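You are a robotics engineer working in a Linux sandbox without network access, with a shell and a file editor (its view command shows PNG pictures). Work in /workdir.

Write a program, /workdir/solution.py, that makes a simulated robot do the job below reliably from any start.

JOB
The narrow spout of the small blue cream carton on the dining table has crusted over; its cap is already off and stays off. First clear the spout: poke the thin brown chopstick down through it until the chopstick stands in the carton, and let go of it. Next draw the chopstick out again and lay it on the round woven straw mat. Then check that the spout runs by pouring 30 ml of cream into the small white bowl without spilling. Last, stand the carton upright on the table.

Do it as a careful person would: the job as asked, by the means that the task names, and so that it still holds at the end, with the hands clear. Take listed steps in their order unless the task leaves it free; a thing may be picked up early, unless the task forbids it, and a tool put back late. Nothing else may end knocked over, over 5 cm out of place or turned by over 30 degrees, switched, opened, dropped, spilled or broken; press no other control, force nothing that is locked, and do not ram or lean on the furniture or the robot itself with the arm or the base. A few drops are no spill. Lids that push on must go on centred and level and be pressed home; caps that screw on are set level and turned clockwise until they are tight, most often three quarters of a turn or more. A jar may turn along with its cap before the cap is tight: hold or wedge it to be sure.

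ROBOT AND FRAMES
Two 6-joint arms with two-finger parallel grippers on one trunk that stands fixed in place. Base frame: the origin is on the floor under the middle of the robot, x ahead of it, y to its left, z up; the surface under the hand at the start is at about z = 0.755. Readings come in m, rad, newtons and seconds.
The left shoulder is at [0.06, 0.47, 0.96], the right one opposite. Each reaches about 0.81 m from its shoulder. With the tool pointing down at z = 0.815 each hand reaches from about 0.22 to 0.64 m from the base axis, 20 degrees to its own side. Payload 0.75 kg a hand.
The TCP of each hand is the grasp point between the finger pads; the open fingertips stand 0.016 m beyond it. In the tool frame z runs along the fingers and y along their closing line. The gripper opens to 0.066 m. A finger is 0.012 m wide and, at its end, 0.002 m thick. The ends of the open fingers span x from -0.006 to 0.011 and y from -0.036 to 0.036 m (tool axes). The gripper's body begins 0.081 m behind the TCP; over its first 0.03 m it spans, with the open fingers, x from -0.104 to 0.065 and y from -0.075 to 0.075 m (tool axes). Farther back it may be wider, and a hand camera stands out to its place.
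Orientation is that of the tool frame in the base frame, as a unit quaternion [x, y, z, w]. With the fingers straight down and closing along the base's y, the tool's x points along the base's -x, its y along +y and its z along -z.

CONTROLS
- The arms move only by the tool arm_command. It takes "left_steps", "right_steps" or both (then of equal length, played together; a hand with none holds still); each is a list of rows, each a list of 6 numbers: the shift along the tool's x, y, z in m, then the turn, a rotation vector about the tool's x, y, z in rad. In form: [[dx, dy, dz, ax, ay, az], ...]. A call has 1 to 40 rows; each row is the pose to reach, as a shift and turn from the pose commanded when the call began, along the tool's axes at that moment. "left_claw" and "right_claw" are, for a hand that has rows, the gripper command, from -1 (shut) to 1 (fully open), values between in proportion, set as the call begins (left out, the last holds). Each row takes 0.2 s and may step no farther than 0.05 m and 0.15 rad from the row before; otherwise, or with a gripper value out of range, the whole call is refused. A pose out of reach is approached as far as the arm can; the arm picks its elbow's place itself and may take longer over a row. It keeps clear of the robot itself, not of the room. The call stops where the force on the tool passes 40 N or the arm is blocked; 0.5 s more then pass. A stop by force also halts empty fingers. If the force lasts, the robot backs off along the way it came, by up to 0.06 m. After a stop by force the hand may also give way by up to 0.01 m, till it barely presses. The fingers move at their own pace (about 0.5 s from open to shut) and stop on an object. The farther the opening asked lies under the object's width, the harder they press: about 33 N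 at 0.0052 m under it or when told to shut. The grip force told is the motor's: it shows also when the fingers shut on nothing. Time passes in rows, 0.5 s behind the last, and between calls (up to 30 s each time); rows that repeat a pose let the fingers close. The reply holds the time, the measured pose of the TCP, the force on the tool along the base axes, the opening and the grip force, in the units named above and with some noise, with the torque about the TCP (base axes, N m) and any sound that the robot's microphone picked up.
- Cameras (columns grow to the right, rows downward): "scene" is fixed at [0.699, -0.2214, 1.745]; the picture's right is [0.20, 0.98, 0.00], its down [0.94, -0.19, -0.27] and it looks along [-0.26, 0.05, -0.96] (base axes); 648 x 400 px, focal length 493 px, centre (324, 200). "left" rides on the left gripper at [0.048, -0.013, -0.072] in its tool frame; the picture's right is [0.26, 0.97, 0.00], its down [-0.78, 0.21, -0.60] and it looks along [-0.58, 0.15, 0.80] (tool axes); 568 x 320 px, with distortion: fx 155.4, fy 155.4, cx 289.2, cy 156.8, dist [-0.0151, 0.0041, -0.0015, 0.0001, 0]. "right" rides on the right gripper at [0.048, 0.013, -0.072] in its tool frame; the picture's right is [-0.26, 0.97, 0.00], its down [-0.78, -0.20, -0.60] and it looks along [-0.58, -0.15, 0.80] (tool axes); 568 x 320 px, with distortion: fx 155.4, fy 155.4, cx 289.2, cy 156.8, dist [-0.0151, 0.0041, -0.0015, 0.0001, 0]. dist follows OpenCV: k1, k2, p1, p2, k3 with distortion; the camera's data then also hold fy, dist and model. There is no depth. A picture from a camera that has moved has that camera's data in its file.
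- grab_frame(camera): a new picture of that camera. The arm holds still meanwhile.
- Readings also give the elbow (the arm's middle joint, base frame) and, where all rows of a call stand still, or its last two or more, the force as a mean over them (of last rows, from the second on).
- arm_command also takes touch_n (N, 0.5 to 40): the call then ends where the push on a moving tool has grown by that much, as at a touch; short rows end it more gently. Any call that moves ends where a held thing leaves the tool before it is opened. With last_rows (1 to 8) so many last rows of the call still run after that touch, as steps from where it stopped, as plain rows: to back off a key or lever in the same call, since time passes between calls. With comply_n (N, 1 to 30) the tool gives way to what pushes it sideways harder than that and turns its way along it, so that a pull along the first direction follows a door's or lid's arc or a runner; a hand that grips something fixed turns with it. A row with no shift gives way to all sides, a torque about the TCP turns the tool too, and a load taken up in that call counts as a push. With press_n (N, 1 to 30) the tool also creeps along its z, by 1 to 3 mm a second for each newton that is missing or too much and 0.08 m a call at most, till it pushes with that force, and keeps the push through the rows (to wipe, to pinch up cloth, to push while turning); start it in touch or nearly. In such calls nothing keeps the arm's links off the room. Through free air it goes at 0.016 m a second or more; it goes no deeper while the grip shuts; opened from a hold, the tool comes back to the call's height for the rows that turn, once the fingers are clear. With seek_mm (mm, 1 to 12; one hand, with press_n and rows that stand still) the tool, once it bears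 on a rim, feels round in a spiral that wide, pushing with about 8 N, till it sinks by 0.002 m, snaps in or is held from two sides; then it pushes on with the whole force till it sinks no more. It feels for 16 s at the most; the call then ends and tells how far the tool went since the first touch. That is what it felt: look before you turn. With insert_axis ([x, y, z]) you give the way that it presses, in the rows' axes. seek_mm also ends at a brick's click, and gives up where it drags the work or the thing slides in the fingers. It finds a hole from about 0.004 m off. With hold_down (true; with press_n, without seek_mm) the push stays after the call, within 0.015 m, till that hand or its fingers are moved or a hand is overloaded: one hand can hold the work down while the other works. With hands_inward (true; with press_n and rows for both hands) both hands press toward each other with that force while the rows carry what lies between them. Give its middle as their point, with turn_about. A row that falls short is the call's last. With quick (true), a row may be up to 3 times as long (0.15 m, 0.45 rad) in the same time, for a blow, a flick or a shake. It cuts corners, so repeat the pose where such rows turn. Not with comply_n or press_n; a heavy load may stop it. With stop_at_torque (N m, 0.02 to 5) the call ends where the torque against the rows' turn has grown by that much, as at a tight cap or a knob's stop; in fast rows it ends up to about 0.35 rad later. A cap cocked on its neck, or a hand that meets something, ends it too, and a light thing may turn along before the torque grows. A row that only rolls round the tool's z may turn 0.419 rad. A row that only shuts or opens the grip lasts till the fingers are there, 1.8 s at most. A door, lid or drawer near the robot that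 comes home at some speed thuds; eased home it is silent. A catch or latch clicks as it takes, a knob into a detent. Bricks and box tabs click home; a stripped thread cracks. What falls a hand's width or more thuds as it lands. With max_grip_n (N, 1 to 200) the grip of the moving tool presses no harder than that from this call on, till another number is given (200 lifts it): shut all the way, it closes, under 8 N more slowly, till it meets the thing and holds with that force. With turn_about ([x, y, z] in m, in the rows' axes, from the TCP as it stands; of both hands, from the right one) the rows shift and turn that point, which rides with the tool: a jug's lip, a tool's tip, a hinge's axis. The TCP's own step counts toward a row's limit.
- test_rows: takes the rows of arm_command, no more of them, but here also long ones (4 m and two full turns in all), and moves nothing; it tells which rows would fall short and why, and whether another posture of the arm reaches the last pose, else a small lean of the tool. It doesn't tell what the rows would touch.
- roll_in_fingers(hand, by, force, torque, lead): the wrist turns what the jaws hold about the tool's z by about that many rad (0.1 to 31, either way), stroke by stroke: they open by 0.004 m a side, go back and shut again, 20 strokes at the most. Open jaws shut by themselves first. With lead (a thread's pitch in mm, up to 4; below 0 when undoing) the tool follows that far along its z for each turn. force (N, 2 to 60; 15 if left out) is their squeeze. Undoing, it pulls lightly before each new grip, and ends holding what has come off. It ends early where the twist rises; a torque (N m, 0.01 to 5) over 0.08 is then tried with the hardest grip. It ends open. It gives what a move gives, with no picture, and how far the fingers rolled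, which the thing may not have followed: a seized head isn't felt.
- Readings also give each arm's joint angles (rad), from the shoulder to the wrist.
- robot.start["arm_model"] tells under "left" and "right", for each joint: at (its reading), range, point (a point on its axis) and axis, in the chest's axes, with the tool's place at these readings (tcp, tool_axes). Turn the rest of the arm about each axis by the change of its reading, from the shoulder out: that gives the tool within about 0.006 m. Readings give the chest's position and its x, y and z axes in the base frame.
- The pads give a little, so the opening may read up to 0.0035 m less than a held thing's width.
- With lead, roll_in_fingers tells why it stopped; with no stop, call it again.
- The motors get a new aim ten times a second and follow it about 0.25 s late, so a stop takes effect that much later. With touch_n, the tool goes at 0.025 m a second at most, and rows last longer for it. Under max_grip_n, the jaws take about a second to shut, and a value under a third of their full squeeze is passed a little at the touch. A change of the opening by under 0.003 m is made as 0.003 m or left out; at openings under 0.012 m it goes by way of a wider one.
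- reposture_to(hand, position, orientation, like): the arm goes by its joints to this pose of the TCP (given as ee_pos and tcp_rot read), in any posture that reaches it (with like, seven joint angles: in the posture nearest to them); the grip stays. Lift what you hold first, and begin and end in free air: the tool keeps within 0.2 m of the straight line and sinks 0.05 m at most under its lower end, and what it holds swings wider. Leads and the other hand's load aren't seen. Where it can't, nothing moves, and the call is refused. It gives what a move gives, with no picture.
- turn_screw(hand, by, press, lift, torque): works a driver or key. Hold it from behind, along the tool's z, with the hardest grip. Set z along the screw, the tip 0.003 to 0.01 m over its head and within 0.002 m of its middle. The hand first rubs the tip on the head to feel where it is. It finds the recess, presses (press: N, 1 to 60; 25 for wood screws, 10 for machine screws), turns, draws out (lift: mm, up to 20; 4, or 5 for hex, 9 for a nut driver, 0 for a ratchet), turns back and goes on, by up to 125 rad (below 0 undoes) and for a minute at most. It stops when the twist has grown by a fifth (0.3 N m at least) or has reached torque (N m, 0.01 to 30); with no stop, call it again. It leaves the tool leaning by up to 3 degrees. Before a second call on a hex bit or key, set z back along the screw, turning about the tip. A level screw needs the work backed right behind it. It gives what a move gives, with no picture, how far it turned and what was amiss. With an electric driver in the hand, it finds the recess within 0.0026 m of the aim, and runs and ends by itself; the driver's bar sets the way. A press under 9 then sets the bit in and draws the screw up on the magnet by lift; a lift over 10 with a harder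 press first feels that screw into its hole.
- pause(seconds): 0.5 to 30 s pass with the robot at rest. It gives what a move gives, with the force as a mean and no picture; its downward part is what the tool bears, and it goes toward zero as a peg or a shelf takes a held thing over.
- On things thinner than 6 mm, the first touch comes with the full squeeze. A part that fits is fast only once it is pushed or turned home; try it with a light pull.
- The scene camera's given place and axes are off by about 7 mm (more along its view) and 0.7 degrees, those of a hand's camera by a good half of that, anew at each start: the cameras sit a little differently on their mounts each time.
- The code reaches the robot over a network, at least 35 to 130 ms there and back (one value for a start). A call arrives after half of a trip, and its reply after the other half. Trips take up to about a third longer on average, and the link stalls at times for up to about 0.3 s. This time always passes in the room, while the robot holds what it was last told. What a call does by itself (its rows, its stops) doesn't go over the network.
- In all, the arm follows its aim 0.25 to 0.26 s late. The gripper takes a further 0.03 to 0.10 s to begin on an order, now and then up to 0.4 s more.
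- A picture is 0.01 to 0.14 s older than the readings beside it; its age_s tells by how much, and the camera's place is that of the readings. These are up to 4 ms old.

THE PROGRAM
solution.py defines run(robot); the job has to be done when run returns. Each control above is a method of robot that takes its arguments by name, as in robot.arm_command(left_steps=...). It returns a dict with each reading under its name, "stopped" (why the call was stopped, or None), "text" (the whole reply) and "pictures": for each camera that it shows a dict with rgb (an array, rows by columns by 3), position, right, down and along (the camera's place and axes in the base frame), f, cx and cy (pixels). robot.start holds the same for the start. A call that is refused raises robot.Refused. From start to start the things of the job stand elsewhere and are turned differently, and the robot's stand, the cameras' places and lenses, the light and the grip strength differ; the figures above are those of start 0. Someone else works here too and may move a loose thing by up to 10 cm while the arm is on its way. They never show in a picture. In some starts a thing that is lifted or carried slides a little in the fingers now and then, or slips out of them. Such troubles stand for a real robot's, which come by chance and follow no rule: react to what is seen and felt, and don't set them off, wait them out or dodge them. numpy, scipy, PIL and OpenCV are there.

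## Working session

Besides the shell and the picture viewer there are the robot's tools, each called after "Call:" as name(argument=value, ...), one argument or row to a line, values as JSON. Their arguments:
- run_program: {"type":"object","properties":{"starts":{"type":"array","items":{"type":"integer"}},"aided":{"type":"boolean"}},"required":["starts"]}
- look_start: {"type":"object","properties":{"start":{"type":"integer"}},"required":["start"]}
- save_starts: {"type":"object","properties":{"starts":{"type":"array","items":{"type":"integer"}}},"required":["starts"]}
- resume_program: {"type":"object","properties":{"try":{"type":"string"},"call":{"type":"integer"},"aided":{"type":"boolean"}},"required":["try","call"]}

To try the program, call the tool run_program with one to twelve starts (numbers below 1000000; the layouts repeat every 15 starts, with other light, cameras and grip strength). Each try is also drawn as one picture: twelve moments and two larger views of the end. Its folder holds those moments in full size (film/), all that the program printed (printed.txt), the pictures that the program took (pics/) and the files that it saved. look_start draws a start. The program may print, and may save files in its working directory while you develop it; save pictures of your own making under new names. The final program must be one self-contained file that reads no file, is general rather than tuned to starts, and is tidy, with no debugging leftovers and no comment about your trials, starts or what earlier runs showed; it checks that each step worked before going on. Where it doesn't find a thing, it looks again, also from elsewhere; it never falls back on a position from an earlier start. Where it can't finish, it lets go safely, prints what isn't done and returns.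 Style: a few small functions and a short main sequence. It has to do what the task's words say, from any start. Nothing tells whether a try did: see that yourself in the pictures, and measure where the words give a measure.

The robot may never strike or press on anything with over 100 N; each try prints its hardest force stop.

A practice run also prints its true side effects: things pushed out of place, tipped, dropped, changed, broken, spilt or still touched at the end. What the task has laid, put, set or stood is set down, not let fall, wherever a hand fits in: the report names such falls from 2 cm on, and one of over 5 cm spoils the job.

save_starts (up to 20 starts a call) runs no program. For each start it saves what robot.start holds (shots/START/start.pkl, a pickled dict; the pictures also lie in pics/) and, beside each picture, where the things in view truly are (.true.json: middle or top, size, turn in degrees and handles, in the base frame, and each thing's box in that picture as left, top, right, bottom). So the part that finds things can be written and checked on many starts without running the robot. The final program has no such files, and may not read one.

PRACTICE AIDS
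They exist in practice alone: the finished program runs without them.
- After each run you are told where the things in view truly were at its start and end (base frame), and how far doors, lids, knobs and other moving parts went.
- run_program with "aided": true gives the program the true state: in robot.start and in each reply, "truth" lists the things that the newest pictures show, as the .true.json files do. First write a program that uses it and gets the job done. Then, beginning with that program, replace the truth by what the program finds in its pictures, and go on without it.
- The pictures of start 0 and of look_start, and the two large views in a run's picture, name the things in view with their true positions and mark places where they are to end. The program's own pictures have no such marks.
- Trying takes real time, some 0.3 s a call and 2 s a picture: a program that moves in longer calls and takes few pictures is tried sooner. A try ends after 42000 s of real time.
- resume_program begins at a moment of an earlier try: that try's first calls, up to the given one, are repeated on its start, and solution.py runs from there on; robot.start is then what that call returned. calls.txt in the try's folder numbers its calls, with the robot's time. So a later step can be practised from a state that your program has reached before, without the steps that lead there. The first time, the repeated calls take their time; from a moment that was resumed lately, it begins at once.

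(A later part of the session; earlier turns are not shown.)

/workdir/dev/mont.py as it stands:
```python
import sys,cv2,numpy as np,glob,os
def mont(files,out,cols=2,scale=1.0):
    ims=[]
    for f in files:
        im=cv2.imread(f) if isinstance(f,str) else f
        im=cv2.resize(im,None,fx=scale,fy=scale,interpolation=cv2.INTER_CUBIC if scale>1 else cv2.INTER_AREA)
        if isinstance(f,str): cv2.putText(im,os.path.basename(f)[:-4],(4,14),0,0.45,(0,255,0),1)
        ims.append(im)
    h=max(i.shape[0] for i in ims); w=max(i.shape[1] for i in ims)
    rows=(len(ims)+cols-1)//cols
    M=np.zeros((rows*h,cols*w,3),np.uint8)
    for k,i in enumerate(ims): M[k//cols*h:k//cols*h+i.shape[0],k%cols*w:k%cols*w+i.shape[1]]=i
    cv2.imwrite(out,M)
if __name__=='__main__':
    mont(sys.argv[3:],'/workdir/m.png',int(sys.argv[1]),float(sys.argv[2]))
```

```bash
cd /workdir; cat src/a_base.py
```

```text
"""Clear the carton's spout with the chopstick, lay that on the mat, pour 30 ml, stand the carton up.

The right hand does the work and the left one lends its camera. Things are found by matching their
known outlines to the edges in the pictures; the same match over a first round of pictures tells how
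far the joints and cameras are off. Lengths are in m, angles in rad, poses are 4 x 4 matrices.
"""
from collections import namedtuple
from itertools import combinations, product

import cv2
import numpy as np
from numpy import pi, radians
from numpy.linalg import inv, norm
from scipy.ndimage import gaussian_filter1d, map_coordinates
from scipy.spatial.distance import cdist
from scipy.spatial.transform import Rotation

X, Y, Z = np.eye(3)
TABLE = 0.755
CARTON_FLOOR, SPOUT, BOWL_RIM, MAT_TOP = 0.004, 0.133, 0.042, 0.004      # heights over the table
MAT_RADIUS, STICK_RADIUS, STICK_HALF = 0.14, 0.003, 0.11
WANTED_ML = 30


class Failure(Exception):
    """A step of the job cannot be finished."""


# ---------------------------------------------------------------------------------------- geometry

def move(shift):
    pose = np.tile(np.eye(4), np.shape(shift)[:-1] + (1, 1))
    pose[..., :3, 3] = shift
    return pose


def twist(step):
    """The pose given by a shift and a rotation vector."""
    pose = move(step[..., :3])
    pose[..., :3, :3] = Rotation.from_rotvec(step[..., 3:]).as_matrix()
    return pose


def turn(axis, angle):
    return twist(np.multiply.outer(angle, np.r_[0.0, 0, 0, axis]))


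def gap(start, end):
    """The shift and rotation vector that lead from one pose to another, in the first one's axes."""
    step = inv(start) @ end
    return np.concatenate([step[..., :3, 3], Rotation.from_matrix(step[..., :3, :3]).as_rotvec()], -1)


def aim(heading, pitch, roll=0.0):
    """Fingers toward a heading and pitched down; at roll 0 the hand's camera is underneath."""
    return turn(Z, heading) @ turn(Y, pi / 2 + pitch) @ turn(Z, roll)


def bearing(vector):
    return np.arctan2(vector[1], vector[0])


def swing(start, end):
    """The shortest rotation that takes one direction to another."""
    return twist(np.r_[0, 0, 0, Rotation.align_vectors(end, start)[0].as_rotvec()])


def through(path, stride, angle):
    """Poses along straight lines through a path, at most a stride and an angle apart."""
    poses = []
    for start, end in zip(path, path[1:]):
        step = gap(start, end)
        count = int(max(norm(step[:3]) / stride, norm(step[3:]) / angle)) + 1
        poses.extend(start @ twist(np.outer(np.arange(1, count + 1) / count, step)))
    return np.array(poses)


def grid(*axes):
    return np.stack(np.meshgrid(*axes, indexing='ij'), -1).reshape(-1, len(axes))


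def every(first, second):
    """Each of the first poses followed by each of the second."""
    return (first[:, None] @ second).reshape(-1, 4, 4)


def carried(pose, balls):
    """Balls (rows of x, y, z, radius) that ride on a pose."""
    centres = balls[:, :3] @ pose[..., :3, :3].swapaxes(-1, -2) + pose[..., None, :3, 3]
    return np.concatenate([centres, np.broadcast_to(balls[:, 3:], centres.shape[:-1] + (1,))], -1)


# -------------------------------------------------------------------------------------------- arms

LOWEST = np.array([-3.054, -1.815, 0.2, -3.054, -1.833, -3.054])
HIGHEST = np.array([3.054, 1.222, 3.107, 3.054, 2.199, 3.054])
FRICTION = np.array([0.004, 0.034, 0.013, 0.002, 0.005, 0.004])         # each joint's dead band
UPPER_ARM, FOREARM, HAND = np.array([0.0595, 0, 0.3]), 0.3, 0.2
FULL_OPENING = 0.066
UPPER_BALLS = grid([0], [0], np.linspace(0, 0.3, 7), [0.06])
FORE_BALLS = grid([0], [0], np.linspace(0, FOREARM, 9), [0.042])
HAND_BALLS = np.vstack([
    grid([-0.017, 0.017], [-0.058, -0.03, 0, 0.03, 0.058], [-0.094], [0.021]),
    grid([0], [0], [-0.125, -0.16], [0.037]), grid([0.05], [-0.013, 0.013], [-0.08], [0.018]),
    [[-0.05, 0, -0.11, 0.022], [-0.085, 0, -0.108, 0.032]]])
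FINGER_BALLS = np.array([                                               # y counts outward from the pad
    [0.001, 0.001, 0.012, 0.007], [0.002, 0.002, 0.005, 0.008], [0.002, 0.003, -0.002, 0.010],
    [0.003, 0.005, -0.011, 0.013], [0.003, 0.009, -0.023, 0.017], [0.003, 0.016, -0.038, 0.023],
    [0.003, 0.016, -0.052, 0.024], [0.003, 0.012, -0.068, 0.022]])


class Arm:
    """One arm. error holds its joints' offsets, its base's shift and its camera's shift and turn."""

    def __init__(self, robot, side):
        left = side == 'left'
        self.robot, self.side, self.reading = robot, side, robot.start
        self.signs = np.array([-1, 1, 1, -1, 1, -1]) if left else np.ones(6)
        self.shoulder = np.add(robot.start['chest position'], [0.06, 0.47 if left else -0.47, 0])
        self.error = np.zeros(15)
        self.ordered, self.sense = self.q, np.ones(6)

    @property
    def q(self):
        return np.delete(self.reading[self.side + '_joint angles'], 2) * self.signs

    @property
    def opening(self):
        return self.reading[self.side + '_gripper_width']

    def links(self, q, corrected=True):
        """Poses of the upper arm, the forearm and the tool."""
        q = (q + corrected * self.error[:6]).T
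        upper = move(self.shoulder + corrected * self.error[6:9]) @ turn(Z, q[0]) @ turn(Y, q[1])
        fore = upper @ move(UPPER_ARM) @ turn(Y, q[2])
        wrist = fore @ move(FOREARM * Z) @ turn(Z, q[3]) @ turn(Y, q[4]) @ turn(Z, q[5])
        return upper, fore, wrist @ move(HAND * Z)

    def tool(self):
        return self.links(self.q)[2]

    def joints(self, poses, flip):
        """Joint angles for tool poses, with the wrist bent one way (flip = 1) or the other (-1)."""
        wrist = poses[:, :3, 3] - HAND * poses[:, :3, 2] - self.shoulder - self.error[6:9]
        upper, slant = norm(UPPER_ARM), np.arctan2(UPPER_ARM[0], UPPER_ARM[2])
        bend = np.arccos(np.clip((norm(wrist, axis=1) ** 2 - upper ** 2 - FOREARM ** 2)
                                 / (2 * upper * FOREARM), -1, 1))
        lean = (np.arctan2(norm(wrist[:, :2], axis=1), wrist[:, 2]) - slant
                - np.arctan2(FOREARM * np.sin(bend), upper + FOREARM * np.cos(bend)))
        rest = turn(Y, -lean - bend - slant) @ turn(Z, -bearing(wrist.T)) @ poses
        return np.c_[bearing(wrist.T), lean, bend + slant,
                     np.arctan2(flip * rest[:, 1, 2], flip * rest[:, 0, 2]),
                     flip * np.arccos(np.clip(rest[:, 2, 2], -1, 1)),
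                     np.arctan2(flip * rest[:, 2, 1], -flip * rest[:, 2, 0])] - self.error[:6]

    def slack(self, q):
        """How far a run of postures stays from joint limits, a straight elbow and a straight wrist."""
        true = q + self.error[:6]
        if np.abs(np.diff(q, axis=0)).max(initial=0) > 1.2:
            return -1
        return min((q - LOWEST).min(), (HIGHEST - q).min(),
                   true[:, 2].min() - 0.35, np.abs(q[:, 4]).min() - 0.12)

    def balls(self, q, opening):
        """Balls that cover the arm without its fingers, and balls that cover the fingers."""
        upper, fore, tool = self.links(q)
        finger = FINGER_BALLS + [0, opening / 2, 0, 0]
        body = [carried(upper, UPPER_BALLS), carried(fore, FORE_BALLS), carried(tool, HAND_BALLS)]
        return np.concatenate(body, -2), carried(tool, np.vstack([finger, finger * [1, -1, 1, 1]]))

    def jump(self, q):
        """Go to a posture by the joints."""
        pose, sense = self.links(q, corrected=False)[2], np.where(q < self.q, -1, 1)
        self.reading = self.robot.reposture_to(
            hand=self.side, position=pose[:3, 3].tolist(), like=np.insert(q * self.signs, 2, 0).tolist(),
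            orientation=Rotation.from_matrix(pose[:3, :3]).as_quat().tolist())
        self.ordered, self.sense = (self.q if self.reading['stopped'] else q), sense

    def play(self, postures, **options):
        """Order a run of postures; False if the arm was stopped on the way."""
        for first in range(0, len(postures), 40):
            part = np.array(postures[first:first + 40])
            rows = gap(self.links(self.ordered, corrected=False)[2], self.links(part, corrected=False)[2])
            self.reading = self.robot.arm_command(**{self.side + '_steps': rows.tolist()}, **options)
            self.ordered = self.q if self.reading['stopped'] else part[-1]
            if self.reading['stopped']:
                return False
        return True

    def follow(self, *path, pace=1.0):
        """Move the tool in straight lines, leading each joint by its dead band."""
        last, lead, postures = self.q, self.ordered - self.q, []
        poses = through([self.tool(), *path], 0.018 * pace, 0.08 * pace)
        for q in self.joints(poses, np.sign(self.q[4] + self.error[4])):
            sense = np.where(np.abs(q - last) > 0.002 * pace, np.sign(q - last), self.sense)
            lead = lead + (sense - self.sense) * FRICTION / 2
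            postures.append(q + lead)
            last, self.sense = q, sense
        return self.play(postures)

    def reach(self, *path, pace=1.0):
        """Follow a path and correct what the soft joints leave undone at its end."""
        free = self.follow(*path, pace=pace)
        for _ in range(2):
            miss = gap(self.tool(), path[-1])
            if free and (norm(miss[:3]) > 0.0013 or norm(miss[3:]) > 0.007):
                free = self.follow(path[-1])
        return free

    def roll(self, angle):
        """Turn the last joint alone."""
        sense, count = np.sign(angle), int(abs(angle) / 0.12) + 1
        angle += (sense - self.sense[5]) * FRICTION[5] / 2
        self.sense[5] = sense
        return self.play(self.ordered + np.outer(np.arange(1, count + 1) * angle / count, np.eye(6)[5]))

    def grip(self, opening, newtons=200):
        claw = {self.side + '_claw': 2 * opening / FULL_OPENING - 1}
        self.play([self.ordered] * 2, max_grip_n=newtons, **claw)

    def wait(self, seconds):
        self.reading = self.robot.pause(seconds=seconds)
```

```bash
cd /workdir; cat src/b_vision.py
```

```text
# ------------------------------------------------------------------------------------------ vision

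# outline: points, their tangents and the normals of the two faces that meet there; colour: the mix of
# red, green and blue in which the thing stands out by about contrast; radius: that of a dark rod.
Shape = namedtuple('Shape', 'outline colour contrast radius balls')


def ring(radius, height, count, first=(0, 1), second=(0, -1)):
    """A level circle between two faces whose normals are given as (outward, upward)."""
    angles = np.arange(count) * 2 * pi / count
    out = np.c_[np.cos(angles), np.sin(angles), np.zeros(count)]
    faces = [outward * out + upward * Z for outward, upward in (first, second)]
    return np.stack([radius * out + height * Z, np.cross(Z, out), *faces], 1)


def box(half):
    """The edges of a box that stands on the origin."""
    return np.array([(half * (Z + a + b + along * np.cross(a, b)), np.cross(a, b), a, b)
                     for a, b in combinations([X, -X, Y, -Y, Z, -Z], 2) if a @ b == 0
                     for along in np.linspace(-0.75, 0.75, 6)])


SHAPES = {
    'mat': Shape(ring(MAT_RADIUS, 0.003, 48), (-0.3, 1, -0.5), 25, 0, np.zeros((0, 4))),
    'bowl': Shape(ring(0.0452, BOWL_RIM, 32, second=(1, -0.3)), (-0.3, 0.5, 0.5), 50, 0,
                  np.c_[ring(0.034, 0.029, 14)[:, 0], np.full(14, 0.014)]),
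    'carton': Shape(np.vstack([box(np.array([0.0278, 0.0278, 0.0612])),
                               ring(0.0161, 0.125, 16, (-1, -0.4), (0, 1))]), (-1, 0, 1), 45, 0,
                    np.vstack([grid([-0.015, 0.015], [-0.015, 0.015], np.linspace(0.012, 0.111, 6), [0.019]),
                               [0, 0, 0.122, 0.017]])),
    'cap': Shape(np.vstack([ring(0.0138, 0.010, 12, second=(1, 0)), ring(0.0138, 0, 12, first=(1, 0))]),
                 (-1, 0, 1), 60, 0, np.array([[0, 0, 0.002, 0.016]])),
    'stick': Shape(np.array([(along * Z, Z, X, -X) for along in np.linspace(-0.105, 0.105, 22)]),
                   (1, 0, -0.5), 42, STICK_RADIUS, grid([0], [0], np.linspace(-0.105, 0.105, 22), [0.006])),
}
CAMERA_SPREAD = np.r_[[0.005] * 3, [0.01] * 3]
ARM_SPREAD = np.r_[[0.035] * 6, [0.003] * 3, CAMERA_SPREAD]


def given_pose(picture):
    pose = move(picture['position'])
    pose[:3, :3] = Rotation.from_matrix(np.c_[picture['right'], picture['down'], picture['along']]).as_matrix()
    return pose


class View:
    """A new picture, freed of distortion, with the postures that the arms have in it."""

    def __init__(self, cell, camera):
        picture = cell.robot.grab_frame(camera=camera)['pictures'][camera]
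        self.cell, self.camera = cell, camera
        self.postures = {side: (arm.q, arm.opening) for side, arm in cell.arms.items()}
        self.lens = np.array([[picture['f'], 0, picture['cx'] - 0.5],
                              [0, picture.get('fy', picture['f']), picture['cy'] - 0.5], [0, 0, 1]])
        rgb = np.asarray(picture['rgb'], np.float32)
        maps = cv2.initUndistortRectifyMap(self.lens, np.array(picture.get('dist', np.zeros(5)), float), None,
                                           self.lens, rgb.shape[1::-1], cv2.CV_32FC1)
        self.rgb = cv2.remap(cv2.GaussianBlur(rgb, (0, 0), 0.6), *maps, cv2.INTER_CUBIC,
                             borderMode=cv2.BORDER_REPLICATE)

    def eye(self):
        """The camera's pose, by what is now known of its errors."""
        pose = self.cell.mounts[self.camera] @ twist(self.cell.errors[self.camera][-6:])
        if self.camera == 'scene':
            return pose
        return self.cell.arms[self.camera].links(self.postures[self.camera][0])[2] @ pose

    def tinted(self, name, colour=None):
        """The picture in a thing's colour mix; NaN where an arm or the carton is in the way."""
        balls = [part for side, arm in self.cell.arms.items() for part in arm.balls(*self.postures[side])]
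        if name != 'carton' and 'carton' in self.cell.poses:
            balls.append(carried(self.cell.poses['carton'], SHAPES['carton'].balls))
        balls = carried(inv(self.eye()), np.vstack(balls))
        tangent = norm(balls[:, :3], axis=1) ** 2 - balls[:, 3] ** 2
        height, width = self.rgb.shape[:2]
        rays = grid(np.arange(0.5, width, 2), np.arange(0.5, height, 2), [1]) @ inv(self.lens).T
        limits = balls[tangent > 1e-3, :3] / np.sqrt(tangent[tangent > 1e-3, None])
        hidden = ((np.float32(limits) @ np.float32(rays.T)).max(0) > norm(rays, axis=1)).reshape((width + 1) // 2, -1).T
        image = self.rgb @ np.float32(colour or SHAPES[name].colour)
        image[hidden.repeat(2, 0).repeat(2, 1)[:height, :width]] = np.nan
        return image

    def project(self, points, eye):
        """Pixels (column, row) of points of the base frame."""
        seen = (points - eye[:3, 3]) @ eye[:3, :3] @ self.lens.T
        return np.moveaxis(seen[..., :2] / np.maximum(seen[..., 2:], 1e-3), -1, 0)

    def trace(self, shape, poses):
        """Pixels of a shape's outline at each pose, their outward normals (NaN where they are not on
        the silhouette) and the pixels that a metre spans there."""
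        points, tangents, first, second = np.float32(shape.outline.transpose(1, 2, 0))
        local = np.float32(inv(self.eye()) @ poses)[:, :3]
        matrix = np.float32(self.lens) @ local
        seen, along = matrix[..., :3] @ points + matrix[..., 3:], matrix[..., :3] @ tangents
        depth = np.where(seen[:, 2] > 0.02, seen[:, 2], np.nan)
        pixels = seen[:, :2].swapaxes(0, 1) / depth
        right, down = along[:, :2].swapaxes(0, 1) - pixels * along[:, 2]
        side = 1
        if not shape.radius:
            viewer = -np.einsum('nij,ni->nj', local[..., :3], local[..., 3])
            facing = [viewer @ face > (face * points).sum(0) for face in (first, second)]
            side = np.where(facing[0] == facing[1], np.nan, 2 * facing[0] - 1)
        return pixels, np.array([-down, right]) * side / (np.hypot(right, down) + 1e-9), self.lens[0, 0] / depth


def sample(image, pixels):
    return map_coordinates(image, np.nan_to_num(pixels[::-1], nan=-9), order=1, cval=np.nan)


def contrast(image, shape, pixels, normals, scale, span):
    """How much the picture looks like the shape's outline at these pixels, 1 being a clear edge."""
    def at(offset):
        return sample(image, pixels + normals * offset) / shape.contrast

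    if not shape.radius:
        return at(-span) - at(span)
    half = shape.radius * scale
    core = np.maximum(half - span, 0)
    left, right = at(-half - span) - at(-core), at(half + span) - at(core)
    return np.minimum((left + right) / 2, 2 * np.minimum(left, right))


def votes(view, name, poses, blur):
    """For each pose and outline point: up to 0.6 for an edge within blur, -0.4 for none, NaN if hidden."""
    image, result = view.tinted(name), []
    for first in range(0, len(poses), 20000):
        pixels, normals, scale = view.trace(SHAPES[name], poses[first:first + 20000])
        span = np.maximum(blur * scale, 1.8)
        result.append(np.clip(contrast(image, SHAPES[name], pixels, normals, scale, span), 0, 1) - 0.4)
    return np.concatenate(result)


def search(views, name, poses, blur):
    """The pose that gets the most votes. The worse half drops out after each view."""
    total = np.zeros(len(poses))
    for view in views:
        total += np.nansum(votes(view, name, poses, blur), 1)
        if len(poses) > 5000:
            keep = total >= np.median(total)
            poses, total = poses[keep], total[keep]
    return poses[total.argmax()]


def support(views, name, pose):
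    """How plainly a thing shows at a pose: 1 at best, under 0 if it is not there."""
    cast = np.concatenate([votes(view, name, pose[None], 0.0015)[0] for view in views])
    return np.nansum(cast) / 0.6 / (np.isfinite(cast).sum() + 6)


def edges(view, image, name, pose, window):
    """Outline points that have an edge within a window: the points, the edges' pixels, their weighted normals."""
    shape, steps = SHAPES[name], np.linspace(-1, 1, 41)
    pixels, normals, scale = (part[..., 0, :, None] for part in view.trace(shape, pose[None]))
    reach = np.maximum(window * scale, 3)
    tried = pixels + normals * reach * steps
    found = contrast(image, shape, tried, normals, scale, np.maximum(reach / 12, 1.3))
    best = gaussian_filter1d(np.nan_to_num(found), 1.5).argmax(1).clip(2, 38)
    rows = np.arange(len(best))
    good = (found[rows, best] > 0.25) & (np.abs(best - 20) < 18) & np.isfinite(
        found[rows, best - 2] + found[rows, best + 2] + found[:, 20])
    return shape.outline[good, 0], tried[:, rows, best][:, good], (normals * 6 / reach)[:, good, 0]


def fit(cell, views, spreads, windows):
    """Correct the named things' poses and cameras' errors, each by about its spread, until the outlines
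    meet the edges in the views. The edges are sought anew within each of the windows."""
    names = [name for name in spreads if name in SHAPES]
    before, images = dict(cell.poses), [[view.tinted(name) for name in names] for view in views]
    spread = np.concatenate(list(spreads.values()))
    cuts = np.cumsum([len(part) for part in spreads.values()])

    def adopt(state):
        for name, part in zip(spreads, np.split(state * spread, cuts)):
            if name in names:
                cell.poses[name] = before[name] @ twist(part)
            else:
                cell.errors[name][:] = part

    def misses(state):
        adopt(state)
        result = []
        for view, found in zip(views, matches):
            eye = view.eye()
            for name, (points, pixels, normals) in zip(names, found):
                points = points @ cell.poses[name][:3, :3].T + cell.poses[name][:3, 3]
                result.append(((view.project(points, eye) - pixels) * normals).sum(0))
        return np.concatenate(result)

    state = np.concatenate([np.zeros(6) if name in names else cell.errors[name] / spreads[name]
                            for name in spreads])
    for window in windows:
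        matches = [[edges(view, image, name, cell.poses[name], window) for name, image in zip(names, tints)]
                   for view, tints in zip(views, images)]
        miss, step, unit = misses(state), np.zeros(len(state)), np.eye(len(state))
        slopes = np.array([(misses(state + 1e-3 * nudge) - miss) / 1e-3 if free else 0 * miss
                           for nudge, free in zip(unit, spread)])
        for tolerance in (4, 2, 1, 1):
            weighted = slopes / (1 + ((miss + step @ slopes) / tolerance) ** 2)
            step = -np.linalg.solve(weighted @ slopes.T + unit, weighted @ miss + state)
        state += step
        adopt(state)
```

```bash
cd /workdir; cat src/c_cell.py; cat dev/wrap.py; cat dev/off.py; cat dev/t1.py
```

```text
# ------------------------------------------------------------------------------- the robot's picture

# Postures of the right arm, high over the table and as unlike each other as may be.
PARK = np.array([-0.5, -0.5, 2.25, 0.9, 1.3, -1.65])
LOOKOUTS = np.array([
    [0.6, -0.3, 2.4, 0.8, 0.3, 1.4], [1.2, -0.3, 2.3, -0.9, 0.6, -2.3], [1.2, 0.2, 1.7, -0.8, 1.4, -1.6],
    [1.0, 0.8, 0.7, 2.4, -1.5, -1.8], [1.1, 0.6, 1.1, 2.5, -1.6, 2.8], [0.2, 0.8, 0.7, 0.7, 1.8, 2.3],
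    [-0.2, -0.6, 2.6, -2.2, -0.6, 1.8], [0.1, 0.6, 1.2, -2.2, -1.6, 0.7], [-0.1, 0.5, 1.2, 0.7, 1.8, -2.6],
    [-0.2, 0.5, 1.4, 1.0, 1.5, -1.0]])
ON_TABLE = np.array([0.02, 0.02, 0, 0, 0, 0.2])
ROD = np.array([0.005, 0.005, 0, 0.05, 0.05, 0])
SEEN = 0.15                                                             # least support of a thing found
PLATE_FRONT, PLATE_TOP = 0.17, 0.82                                     # the plate that bears the arms

# path: tool poses that have to be clear; later: poses after them that only have to be in reach.
Plan = namedtuple('Plan', 'cost path later hold q', defaults=((), None, None))


def table_places(name):
    """Poses that cover every way in which a thing can rest on the table."""
    if name == 'stick':
        lines = move(grid(np.arange(-0.56, 0.56, 0.004), [0], np.arange(-0.56, 0.56, 0.04)))
        level = move([0.52, -0.1, TABLE + STICK_RADIUS]) @ turn(Z, np.arange(0, pi, 0.035)) @ turn(X, pi / 2)
        poses = every(level, lines)
        return poses[(np.abs(poses[:, 0, 3] - 0.52) < 0.28) & (np.abs(poses[:, 1, 3] + 0.1) < 0.46)]
    places = move(grid(np.arange(0.26, 0.84, 0.006), np.arange(-0.56, 0.38, 0.006), [TABLE]))
    return every(places, turn(Z, np.arange(0, pi / 2, pi / 12) if name == 'carton' else [0]))


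class Cell:
    """The arms, the cameras, where the things are and what the right hand holds."""

    def __init__(self, robot):
        self.robot = robot
        self.arms = {side: Arm(robot, side) for side in ('left', 'right')}
        self.left, self.right = self.arms.values()
        self.errors = {'scene': np.zeros(6), 'left': self.left.error, 'right': self.right.error}
        self.mounts = {camera: given_pose(robot.start['pictures'][camera]) for camera in self.errors}
        for side, arm in self.arms.items():
            self.mounts[side] = inv(arm.tool()) @ self.mounts[side]
        self.poses, self.load, self.hold = {}, None, None

    def look(self, *cameras):
        if self.load:
            self.poses[self.load] = self.right.tool() @ self.hold
        return [View(self, camera) for camera in cameras]

    def survey(self):
        """Look from many sides, find the things and learn the errors of joints and cameras."""
        self.park(self.right)
        views = []
        for arm, lookouts in ((self.left, LOOKOUTS[:LEFT_COUNT]), (self.right, LOOKOUTS)):
            for q in lookouts:
                self.travel(arm, q * arm.signs)
                views += self.look(arm.side)
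            views += self.look('scene')
            self.park(arm)
            views += self.look(arm.side)
        views = self.look('scene') + views
        self.calibrate(views)

    def calibrate(self, views):
        cameras = {'scene': CAMERA_SPREAD, 'left': ARM_SPREAD, 'right': ARM_SPREAD}
        sights = [view for view in views if view.camera == 'scene']
        for names, blur, windows in ((('carton', 'mat', 'bowl'), 0.006, (0.04, 0.03, 0.02, 0.012, 0.008)),
                                     (('carton', 'mat', 'bowl', 'cap'), 0.005, (0.012, 0.006, 0.004, 0.003))):
            for name in names:
                self.poses[name] = search(sights, name, table_places(name), blur)
            fit(self, views, {**cameras, **dict.fromkeys(names, ON_TABLE)}, windows)
            sights = views
        self.locate('stick', views)

    def settle(self, name, views, guess, spread):
        """Fit a thing from a guess on; gives its support and its pose."""
        self.poses[name] = guess
        fit(self, views, {name: spread}, (0.008, 0.005, 0.003))
        if name == 'stick':
            slid = self.poses[name] @ move(grid([0], [0], sorted(np.arange(-0.04, 0.041, 0.002), key=abs)))
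            self.poses[name] = search(views, name, slid, 0.0015)
        return support(views, name, self.poses[name]), self.poses[name]

    def locate(self, name, views):
        """Find a thing on the table, where it was last seen or else anywhere. False if it does not show."""
        spread, found = ROD if name == 'stick' else ON_TABLE, []
        if name in self.poses:
            found.append(self.settle(name, views, self.poses[name], spread))
        if not found or found[0][0] < 0.5:
            guess = search(views, name, table_places(name), 0.003 if name == 'stick' else 0.005)
            found.append(self.settle(name, views, guess, spread))
        best, self.poses[name] = max(found, key=lambda entry: entry[0])
        return best > SEEN

    def find(self, name, *cameras):
        """Locate a thing in new pictures, and from further lookouts if it does not show in these."""
        arm = self.left if self.load else self.right
        views = self.look(*cameras)
        for q in LOOKOUTS[:4]:
            if self.locate(name, views):
                return
            self.travel(arm, q * arm.signs)
            views += self.look(arm.side, 'scene')
        if not self.locate(name, views):
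            raise Failure(f'the {name} is not to be seen')

    def clearance(self, arm, q, touch=(), opening=None):
        """The least distance, over a run of postures, between an arm with its load and anything else.
        The fingers and the load may meet what is named in touch."""
        other = self.left if arm is self.right else self.right
        body, tips = arm.balls(q, arm.opening if opening is None else opening)
        body, tips = body[:, len(UPPER_BALLS):].reshape(-1, 4), tips.reshape(-1, 4)
        things = {name: carried(pose, SHAPES[name].balls) for name, pose in self.poses.items() if name != 'mat'}
        things['arm'] = np.vstack(other.balls(other.q, other.opening))
        if self.load and arm is self.right:
            del things[self.load]
            load = carried(arm.links(q)[2] @ self.hold, SHAPES[self.load].balls)
            tips = np.vstack([tips, load.reshape(-1, 4)])
        both, least = np.vstack([body, tips]), []
        for name, balls in things.items():
            own = body if name in touch else both
            least.append((cdist(own[:, :3], balls[:, :3]) - own[:, 3:] - balls[:, 3]).min())
        own = body if 'table' in touch else both
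        plate = np.maximum(both[:, 0] - PLATE_FRONT, both[:, 2] - PLATE_TOP) - both[:, 3]
        return min(*least, plate.min(), (own[:, 2] - own[:, 3]).min() - TABLE + 0.01)

    def choose(self, arm, plans, touch=(), opening=None, flips=(1, -1)):
        """The cheapest plan that leaves the arm room, with the posture in which it begins."""
        best, chosen = -np.inf, None
        for plan in sorted(plans, key=lambda plan: plan.cost):
            if 1 - plan.cost <= best:
                break
            path = through([plan.path[0], *plan.path], 0.03, 0.15)
            poses = np.vstack([path, through([path[-1], *plan.later], 0.05, 0.15)]) if len(plan.later) else path
            for flip in flips:
                q = arm.joints(poses, flip)
                cost = plan.cost + 0.015 * np.abs(q[0] - arm.q).sum()
                ease = min(arm.slack(q) / 0.15, 1)
                if ease > 0.15 and ease - cost > best:
                    ease = min(ease, self.clearance(arm, q[:len(path)], touch, opening) / 0.015)
                    if ease > 0 and ease - cost > best:
                        best, chosen = ease - cost, plan._replace(q=q[0])
        if chosen is None:
            raise Failure(f'the {arm.side} arm has no room for its next move')
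        return chosen

    def travel(self, arm, goal):
        """Go to a posture by the joints, straight or else by way of raised postures."""
        def raised(q, share):
            return np.r_[q[0], q[1:3] + share * ([-0.3, 1.5] - q[1:3]), q[3:]]

        def room(route):
            steps = [np.linspace(a, b, int(np.abs(b - a).max() / 0.08) + 2) for a, b in zip(route, route[1:])]
            return self.clearance(arm, np.vstack(steps))

        start = arm.q
        enough = min(0.04, room([start, start]) - 0.003, room([goal, goal]) - 0.003)
        routes = [[start, goal]] + [[start, raised(start, a), raised(goal, b), goal]
                                    for a, b in ((0.3, 0.3), (0.6, 0.6), (0.3, 1), (1, 0.3), (1, 1))]
        for route in sorted(routes, key=lambda route: -min(room(route), enough)):
            if room(route) < min(enough, 0.005):
                break
            try:
                for a, b in zip(route, route[1:]):
                    for q in np.linspace(a, b, int((np.abs(b - a) / [0.8, 0.6, 0.6, 1.3, 1.1, 1.6]).max()) + 2)[1:]:
                        arm.jump(q)
                return
            except self.robot.Refused:
                if np.abs(arm.q - start).max() > 0.2:
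                    break
        raise Failure(f'the {arm.side} arm finds no free way')

    def park(self, arm):
        if np.abs(arm.q - PARK * arm.signs).max() > 0.15:
            self.travel(arm, PARK * arm.signs)

LEFT_COUNT = 10


# ---- dev wrapper
import pickle as _pk, traceback as _tb, time as _tm
np.set_printoptions(precision=4, suppress=True, linewidth=170)
_run = run
class _Rec:
    def __init__(s, robot): s._r = robot; s.start = robot.start; s.Refused = robot.Refused; s.log = []; s.truth = {}
    def __getattr__(s, name):
        def call(**kw):
            try: r = getattr(s._r, name)(**kw)
            except s._r.Refused as e:
                print('REFUSED', name, e); s.log.append((name, kw, None)); raise
            s.log.append((name, kw, r))
            if r.get('stopped'): print('STOPPED', len(s.log), r['stopped'])
            for t in r.get('truth') or []: s.truth[t['name']] = t
            return r
        return call
def run(robot):
    rec = _Rec(robot)
    try: _run(rec)
    except Exception: _tb.print_exc()
    print('cpu', _tm.process_time(), 'calls', len(rec.log))
    _pk.dump((rec.start, rec.log), open('log.pkl', 'wb'))
import sys,json,pickle,time,glob,os
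import numpy as np
sys.path.insert(0,'/workdir/dev')
from mont import mont
for f in sorted(glob.glob('/workdir/src/*.py')): exec(compile(open(f).read(),f,'exec'))
np.set_printoptions(precision=2,suppress=True,linewidth=180)
def layout(s):
    T={t['name']:t for t in json.load(open(f'/workdir/shots/{s%15}/pics/000_scene.true.json'))['things']}
    P={}
    for n,k in (('mat','woven place mat'),('bowl','ramekin'),('carton','heavy cream carton'),('stick','chopstick'),('cap','lid')):
        if k not in T: continue
        t=T[k]; P[n]=move([*t['centre'][:2],TABLE])@turn(Z,radians(t['yaw']))
    P['stick']=P['stick']@move(.003*Z)@turn(X,pi/2)
    return P
class Feed:
    def __init__(s,start): s.start=start
    def grab_frame(s,camera): return s.r
def load(run):
    st,log=pickle.load(open(f'/workdir/runs/{run}/log.pkl','rb'))[:2]
    f=Feed(st); cell=Cell(f); views=[]
    for i,(name,kw,r) in enumerate(log):
        if r is None: continue
        if name=='grab_frame':
            f.r=r; v=View(cell,kw['camera']); v.raw=r['pictures'][kw['camera']]; v.call=i+1; v.truth=r.get('truth'); views.append(v)
        else: cell.arms[kw.get('hand') or ('left' if 'left_steps' in kw else 'right')].reading=r
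    return cell,views,log
def show(v,poses=None,S=2,mask='mat'):
    im=np.clip(v.rgb[:,:,::-1],0,255).copy()
    if mask: im[np.isnan(v.tinted(mask))]+=(0,0,50)
    im=cv2.resize(np.clip(im,0,255).astype(np.uint8),None,fx=S,fy=S,interpolation=cv2.INTER_CUBIC)
    for n,P in (poses or v.cell.poses).items():
        px,nr,sc=v.trace(SHAPES[n],P[None]); vt=votes(v,n,P[None],.0015)[0]
        for p,w in zip(px[:,0].T,vt):
            if np.isfinite(w): cv2.circle(im,tuple((((p+.5)*S-.5)*16).astype(int)),int(12*S),(0,255,0) if w>0 else (255,0,255),-1,cv2.LINE_AA,4)
    cv2.putText(im,f'{v.camera} {getattr(v,"call","")}',(4,16),0,.55,(0,255,255),1)
    return im
def compare(cell,P):
    ns=[n for n in ('mat','bowl','carton','cap','stick') if n in cell.poses and n in P]
    A=np.array([cell.poses[n][:2,3] for n in ns]); B=np.array([P[n][:2,3] for n in ns])
    a,b=A[:3]-A[:3].mean(0),B[:3]-B[:3].mean(0); ang=np.arctan2((a[:,0]*b[:,1]-a[:,1]*b[:,0]).sum(),(a*b).sum())
    R=turn(Z,ang)[:2,:2]; E=((A-A[:3].mean(0))@R.T+B[:3].mean(0)-B)*1e3
    yaw=(np.degrees(bearing(cell.poses['carton'][:,0])+ang-bearing(P['carton'][:,0]))+45)%90-45
    sy=(np.degrees(bearing(cell.poses['stick'][:,2])+ang-bearing(P['stick'][:,2]))+90)%180-90 if 'stick' in ns else 0
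    return ' '.join(f'{n} {e[0]:.1f},{e[1]:.1f}' for n,e in zip(ns,E))+f' cyaw {yaw:.1f} syaw {sy:.1f} gauge {np.degrees(ang):.1f}'
exec(open('/workdir/dev/design.py').read().split("if __name__")[0])
exec(open('/workdir/src/c_cell.py').read())
A=c.arms['right']
T=move([.33,-.46,1.06])@aim(radians(50),radians(40))
for f in (1,-1): print(A.joints(T[None],f))
print(A.links(PARK)[2])
class Fake:
    start=st
    Refused=ZeroDivisionError
    def __init__(s): s.r=dict(st); s.n=0
    def reposture_to(s,hand,position,orientation,like):
        s.r={**s.r,hand+'_joint angles':like,'stopped':None}; s.n+=1; return s.r
    def grab_frame(s,camera): return st
for s in (0,1,2,3):
    f=Fake(); f.start=pickle.load(open(f'/workdir/shots/{s}/start.pkl','rb')); f.r=dict(f.start); cell=Cell(f); cell.calibrate=lambda v:0
    t=time.time(); cell.survey(); print(f.n,time.time()-t)
for s in range(20):
    S=pickle.load(open(f'/workdir/shots/{s}/start.pkl','rb')); print(s,S['left_ee_pos'],S['right_ee_pos'],S['chest position'],S['pictures']['scene']['position'],S['pictures']['right']['dist'],S['pictures']['right']['f'],S['pictures']['right']['rgb'].shape,S['pictures']['scene']['rgb'].shape, 'dist' in S['pictures']['scene'])
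```

```bash
cd /workdir; cat dev/t5.py; cat dev/pool1.py; cat dev/p6.py; cat dev/design.py | head -60
```

```text
exec(open('/workdir/dev/off.py').read())
from scipy.ndimage import gaussian_filter
def oldload(run,s):
    st,log=pickle.load(open(f'/workdir/runs/{run}/log.pkl','rb'))
    f=Feed(st); cell=Cell(f); V=[]
    for tag,side,cmd,r in log:
        if tag=='shot':
            f.r=r; c=list(r['pictures'])[0]; V.append(View(cell,c))
        else: cell.arms[side].reading=r
    return cell,V
CAL={}
def calib(s):
    if s not in CAL:
        cell,V=oldload(f'003_start{s}',s); cell.poses={k:v for k,v in layout(s).items() if k!='stick'}
        fit(cell,[v for v in V if v.camera=='right'],{'right':ARM_SPREAD,**dict.fromkeys(cell.poses,ON_TABLE)},(.03,.02,.012,.008,.005,.003,.003))
        CAL[s]=cell.right.error.copy(),cell.poses,cell.mounts['right']
    return CAL[s]
def prep(run,s):
    cell,V=oldload(run,s); e,P,m=calib(s); cell.right.error[:]=e; cell.mounts['right']=m; cell.poses=dict(P)
    return cell,[v for v in V if v.camera=='right']
HOLD=inv(move(.1*Z)@aim(0,radians(15),pi))
def track(cell,v,hold=HOLD):
    T=cell.right.links(v.postures['right'][0])[2]; cell.poses['carton']=T@hold
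    fit(cell,[v],{'carton':np.r_[.004,.002,.004,.02,.06,.02]},(.008,.005,.003))
    h=inv(T)@cell.poses['carton']
    fit(cell,[v],{'bowl':np.r_[.01,.01,.002,0,0,0]},(.006,.003,.002))
    return h
def poolmap(cell,v,rs,zs,d=.0006):
    im=v.tinted('bowl',(.33,.33,.33)); out=ring(1,0,72)[:,0]; eye=v.eye(); c=cell.poses['bowl'][:3,3]
    P=c+zs[:,None,None,None]*Z+rs[:,None,None]*out
    c=sample(im,v.project(P-d*out,eye))-sample(im,v.project(P+d*out,eye))
    return np.nansum(np.clip(c,-8,8),-1)/(np.isfinite(c).sum(-1)+10)
if __name__=='__main__':
    rs=np.arange(.010,.040,.0002); zs=np.arange(.004,.035,.0003); ims=[]
    def rep(tag,cell,v,pic=False):
        b0=layout(s)['bowl']; cell.poses['bowl']=calib(s)[1]['bowl']; h=track(cell,v); M=poolmap(cell,v,rs,zs); i,j=np.unravel_index(M.argmax(),M.shape)
        g=gap(HOLD@move(.1*Z),h@move(.1*Z))
        print(tag,'tilt %.1f'%np.degrees(np.arccos(cell.poses['carton'][2,2])),'hold',g[:3]*1e3,np.degrees(g[3:]),'bowl',(cell.poses['bowl']-calib(s)[1]['bowl'])[:3,3]*1e3,'sup %.2f %.2f'%(support([v],'carton',cell.poses['carton']),support([v],'bowl',cell.poses['bowl'])),'z %.1f r %.1f s %.1f'%(zs[i]*1e3,rs[j]*1e3,M.max()))
        if pic: ims.append(show(v,{k:cell.poses[k] for k in('bowl','carton')},S=2,mask='bowl')[:400,:800])
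    s=3
    for run,ml in (('009',0),('013',13),('012',20),('011',28),('010',38),('014',51)):
        cell,V=prep(f'{run}_start3',3)
        for k in (0,3): rep(f'{ml} {k}',cell,V[k],ml==28)
    TH=[73,76,78,80,81,82,83,84,85,86,87,88,89,90,91,92,93,94,95,96]
    for s in (3,0):
        cell,V=prep(f'008_start{s}',s)
        for th in (73,86,87,88,89,90,91,93):
            for j in (8,9): rep(f'live{s} {th} {j}',cell,V[j+2*TH.index(th)],j==9 and th in(73,90))
    mont(ims,'m.png',2,1)
from pool0 import *
from calib0 import edges
def rimfit(p,C,b,z=.797,r=.0452):
    x=np.array(b,float)
    im=p['rgb'].astype(int); 
    bad=np.zeros(im.shape[:2],np.uint8)
    cv2.fillPoly(bad,[np.array([[225,90],[330,70],[568,100],[568,320],[40,320],[60,190],[140,148],[215,112]])],1)
    for w in (12,6,3,3):
        M=[('bowl',*ring([*x,z],r,48),(-.3,.5,.5))]
        E=edges(p,C,M,w,bad)
        def f(x):
            P=ring([*x,z],r,48)[0]
            return ((proj(p,P[E[:,0].astype(int)],C)-E[:,1:3])*E[:,3:]).sum(1)
        o=least_squares(f,x,loss='cauchy',f_scale=w/5,x_scale=.01); x=o.x
    return x,np.median(np.abs(o.fun)),len(E),bad
def score(p,C,c,bad,rs,zs):
    a=np.linspace(0,2*np.pi,96,endpoint=False); D=np.c_[np.cos(a),np.sin(a),0*a]
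    im=gaussian_filter(p['rgb'].astype(np.float32).mean(2),.7); im[bad>0]=np.nan
    out=np.zeros((len(zs),len(rs)))
    for i,z in enumerate(zs):
        X=np.r_[c,z]+rs[:,None,None]*D
        v=[]
        for d in (-.0006,.0006):
            uv=proj(p,X+d*D,C)-.5; v.append(map_coordinates(im,[uv[...,1],uv[...,0]],order=1,cval=np.nan))
        out[i]=np.nanmean(np.clip(v[0]-v[1],-10,10),1)
    return out
if __name__=='__main__':
  ims=[]; rs=np.arange(.008,.042,.0002); zs=np.arange(.756,.795,.0003)
  for run,ml in (('009',0),('013',13),('012',20),('011',28),('010',38),('014',51)):
    st,S=shots(f'runs/{run}_start3','right')
    for k in range(5):
        p,r,_=S[k]; C=cam(r,*C3)
        c,m,n,bad=rimfit(p,C,[.612,-.315]); s=np.nan_to_num(score(p,C,c,bad,rs,zs))
        i,j=np.unravel_index(s.argmax(),s.shape)
        print(run,ml,k,c,'%.2f'%m,n,'z %.4f r %.4f s %.1f'%(zs[i],rs[j],s.max()))
        if k in(0,2): ims.append(np.dstack([np.clip(128+s*16,0,255).astype(np.uint8)[::-1]]*3))
  mont(ims,'m.png',4,2)
def branch(R,T):
    qs=[R.solve(T,np.array([0,0,0,a,b,c])) for a,b,c in ((0,-1,2),(-1.5,1,-1.5),(1.5,1,1.5),(0,-1,-2),(1.5,-1,1.5),(-1.5,-1,-1.5))]
    return qs
def run(robot):
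    T={t['name']:t for t in robot.start['truth']}
    c=np.array(T['heavy cream carton']['centre']); b=np.array(T['ramekin']['centre']); yaw=(T['heavy cream carton']['yaw']+45)%90-45
    R=Arm(robot,'right'); L=Arm(robot,'left')
    if c[0]>.5: R.off=np.radians([0.09,0.2,-0.33,0.46,-0.12,3.0]); R.base=np.array([-.004,-.001,.002])
    else: R.off=np.radians([0.6,0.02,-0.11,-1.02,-1.67,0.06]); R.base=np.array([-.0034,-.002,.0015])
    L.jump(L.solve(pose([.33,.4,1.1],aim(0,90))))
    G=pose([c[0],c[1],.855],aim(yaw,15,180))
    pre=G.copy(); pre[:3,3]+=-.06*G[:3,2]+Z*.01
    hi=pre.copy(); hi[2,3]=1.05
    q=R.solve(G,np.array([0,0,0,-2,1,-.5]))
    for P in np.linspace(0,1,8): q=R.solve(G+(hi-G)*P,q)
    print(q); R.jump(q); R.goto(pre); print(R.err(pre),R.q()); R.shot()
    R.goto(G); print(R.err(G),R.q()); R.shot()
    r=R.claw(-1,n=8,max_grip_n=15); print(r['right_gripper_width'],r['right_finger_force']); R.shot()
    lipT=np.linalg.inv(G)@pose([c[0],c[1],.888],aim(yaw,-90))
    U=G.copy(); U[2,3]+=.07; R.goto(U); R.shot()
    head=np.radians(HEAD); d=rot(Z*(head+np.radians(70)))@X
    def at(th):
        t=np.radians(th); Rc=rot(np.cross(Z,d)*t)@rot(Z*head)
        h=.797+.012+max(.037*np.sin(t)+.133*np.cos(t)*1,.037) if th<60 else .797+.012+.037/np.sin(t)+max(0,.05/np.tan(t))+(75-min(th,75))*.002
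        return pose(np.r_[b[:2],h]-d*.012,Rc)@np.linalg.inv(lipT)
    R.goto(at(0)); R.shot()
    for th in (20,40,60,70): R.line(at(th)); print(th,R.q()); R.shot()
    R.shot('scene')
    for th in [73,76,78,80,81,82,83,84,85,86,87,88,89,90,91,92,93,94,95,96]:
        P=at(th); r=R.line(P); print(th,R.err(P),r['t'],r['right_gripper_width'])
        R.shot(); robot.pause(seconds=4); R.shot()
    R.shot('scene')
    R.line(at(80)); R.shot(); R.line(at(60)); R.shot();R.line(at(30)); R.line(at(0)); R.goto(U); G[2,3]-=.002; R.goto(G); R.claw(1,n=4); R.line(pre); R.line(hi)
    pickle.dump((robot.start,LOG),open('log.pkl','wb'))
HEAD=-15
import sys,json,pickle,time
import numpy as np
src=''.join(open('/workdir/src/'+f).read() for f in ('a_base.py','b_vision.py'))
exec(src)
np.set_printoptions(precision=2,suppress=True,linewidth=160)
st=pickle.load(open('/workdir/shots/0/start.pkl','rb'))
class R: 
    start=st
    def grab_frame(s,camera): return st
class C: pass
c=C(); c.robot=R(); c.arms={s:Arm(c.robot,s) for s in('left','right')}
c.errors={'scene':np.zeros(6),**{s:a.error for s,a in c.arms.items()}}
c.mounts={'scene':given_pose(st['pictures']['scene']),**{s:inv(a.tool())@given_pose(st['pictures'][s]) for s,a in c.arms.items()}}
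c.poses={}
def layout(s):
    T={t['name']:t for t in json.load(open(f'/workdir/shots/{s}/pics/000_scene.true.json'))['things']}
    P={}
    for n,k in (('mat','woven place mat'),('bowl','ramekin'),('carton','heavy cream carton'),('stick','chopstick')):
        t=T[k]; P[n]=move([*t['centre'][:2],TABLE])@turn(Z,radians(t['yaw']))
    P['stick']=P['stick']@move(.003*Z)@turn(X,pi/2)
    return P
if __name__=='__main__':
    A=c.arms['right']; rng=np.random.default_rng(1)
    L=[layout(s) for s in (0,1,2,4,7,10,13)]
    names=('mat','bowl','carton')
    v=View(c,'right'); free=np.isfinite(cv2.erode(np.nan_to_num(v.tinted('mat')*0+1),np.ones((7,7)))/1)*1.0
    free=cv2.erode(np.nan_to_num(v.tinted('mat')*0+1),np.ones((7,7)))
    sp=np.r_[ARM_SPREAD,[.05]*2,[.05]*2,[.05]*2,.3]
    def setx(x,P):
        A.error[:]=x[:15]; return {'mat':P['mat']@move([*x[15:17],0]),'bowl':P['bowl']@move([*x[17:19],0]),'carton':P['carton']@move([*x[19:21],0])@turn(Z,x[21])}
    def info(q):
        v.postures['right']=(q,.066); eyes=[]
        for e in np.vstack([np.zeros(22),np.diag(sp)*1e-3]):
            A.error[:]=e[:15]; eyes.append(v.eye())
        out=[]
        for P,PP in zip(L,LP):
            A.error[:]=0; rows=[]
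            for n in names:
                px,nr,sc=(p[...,0,:] for p in v.trace(SHAPES[n],P[n][None]))
                ok=(np.nan_to_num(sample(free,px))>.9)&np.isfinite(nr[0]); pts=SHAPES[n].outline[ok,0]
                r=np.array([(v.project(pts@Q[n][:3,:3].T+Q[n][:3,3],eye)*nr[:,ok]).sum(0) for eye,Q in zip(eyes,PP)])
                rows.append((r[1:]-r[0])/1e-3/np.hypot(.6,.001*sc[ok]))
            J=np.hstack(rows); H=J@J.T
            # per-view joint reading noise
            B=H[:,:6]; S=np.diag((sp[:6]/.0007)**2); H=H-B@np.linalg.solve(H[:6,:6]+S,B.T)
            out.append(H)
        return np.array(out)
    LP=[[setx(e,P) for e in np.vstack([np.zeros(22),np.diag(sp)*1e-3])] for P in L]; A.error[:]=0
    # goals: pick height, tip over spout
    G=[]
    for P,PP in zip(L,LP):
        A.error[:]=0; rows=[]
        s=P['stick'][:3,3]; k=P['carton'][:3,3]; h=bearing(k-A.shoulder)
        ops=[(move(s+.015*Z)@aim(bearing(P['stick'][:3,2])%pi-pi/2,pi/2),np.r_[0,0,.016,1],(.5,.5,2),None),
             (move(k+.35*Z)@aim(h+.1,0),np.r_[.195,0,.013,1],(1,1,.3),'carton'),
             (move(k+.1*Z)@aim(h+.4,.3,pi),np.r_[0,0,0,1],(.5,.5,.5),'carton')]
        for T,pt,w,rel in ops:
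            A.error[:]=0; q=A.joints(T[None],1 if rel is None else -1)[0]; r=[]
            for e,Q in zip(np.vstack([np.zeros(22),np.diag(sp)*1e-3]),PP):
                A.error[:]=e[:15]; r.append((A.links(q)[2]@pt)[:3]-(Q[rel][:3,3] if rel else 0))
```

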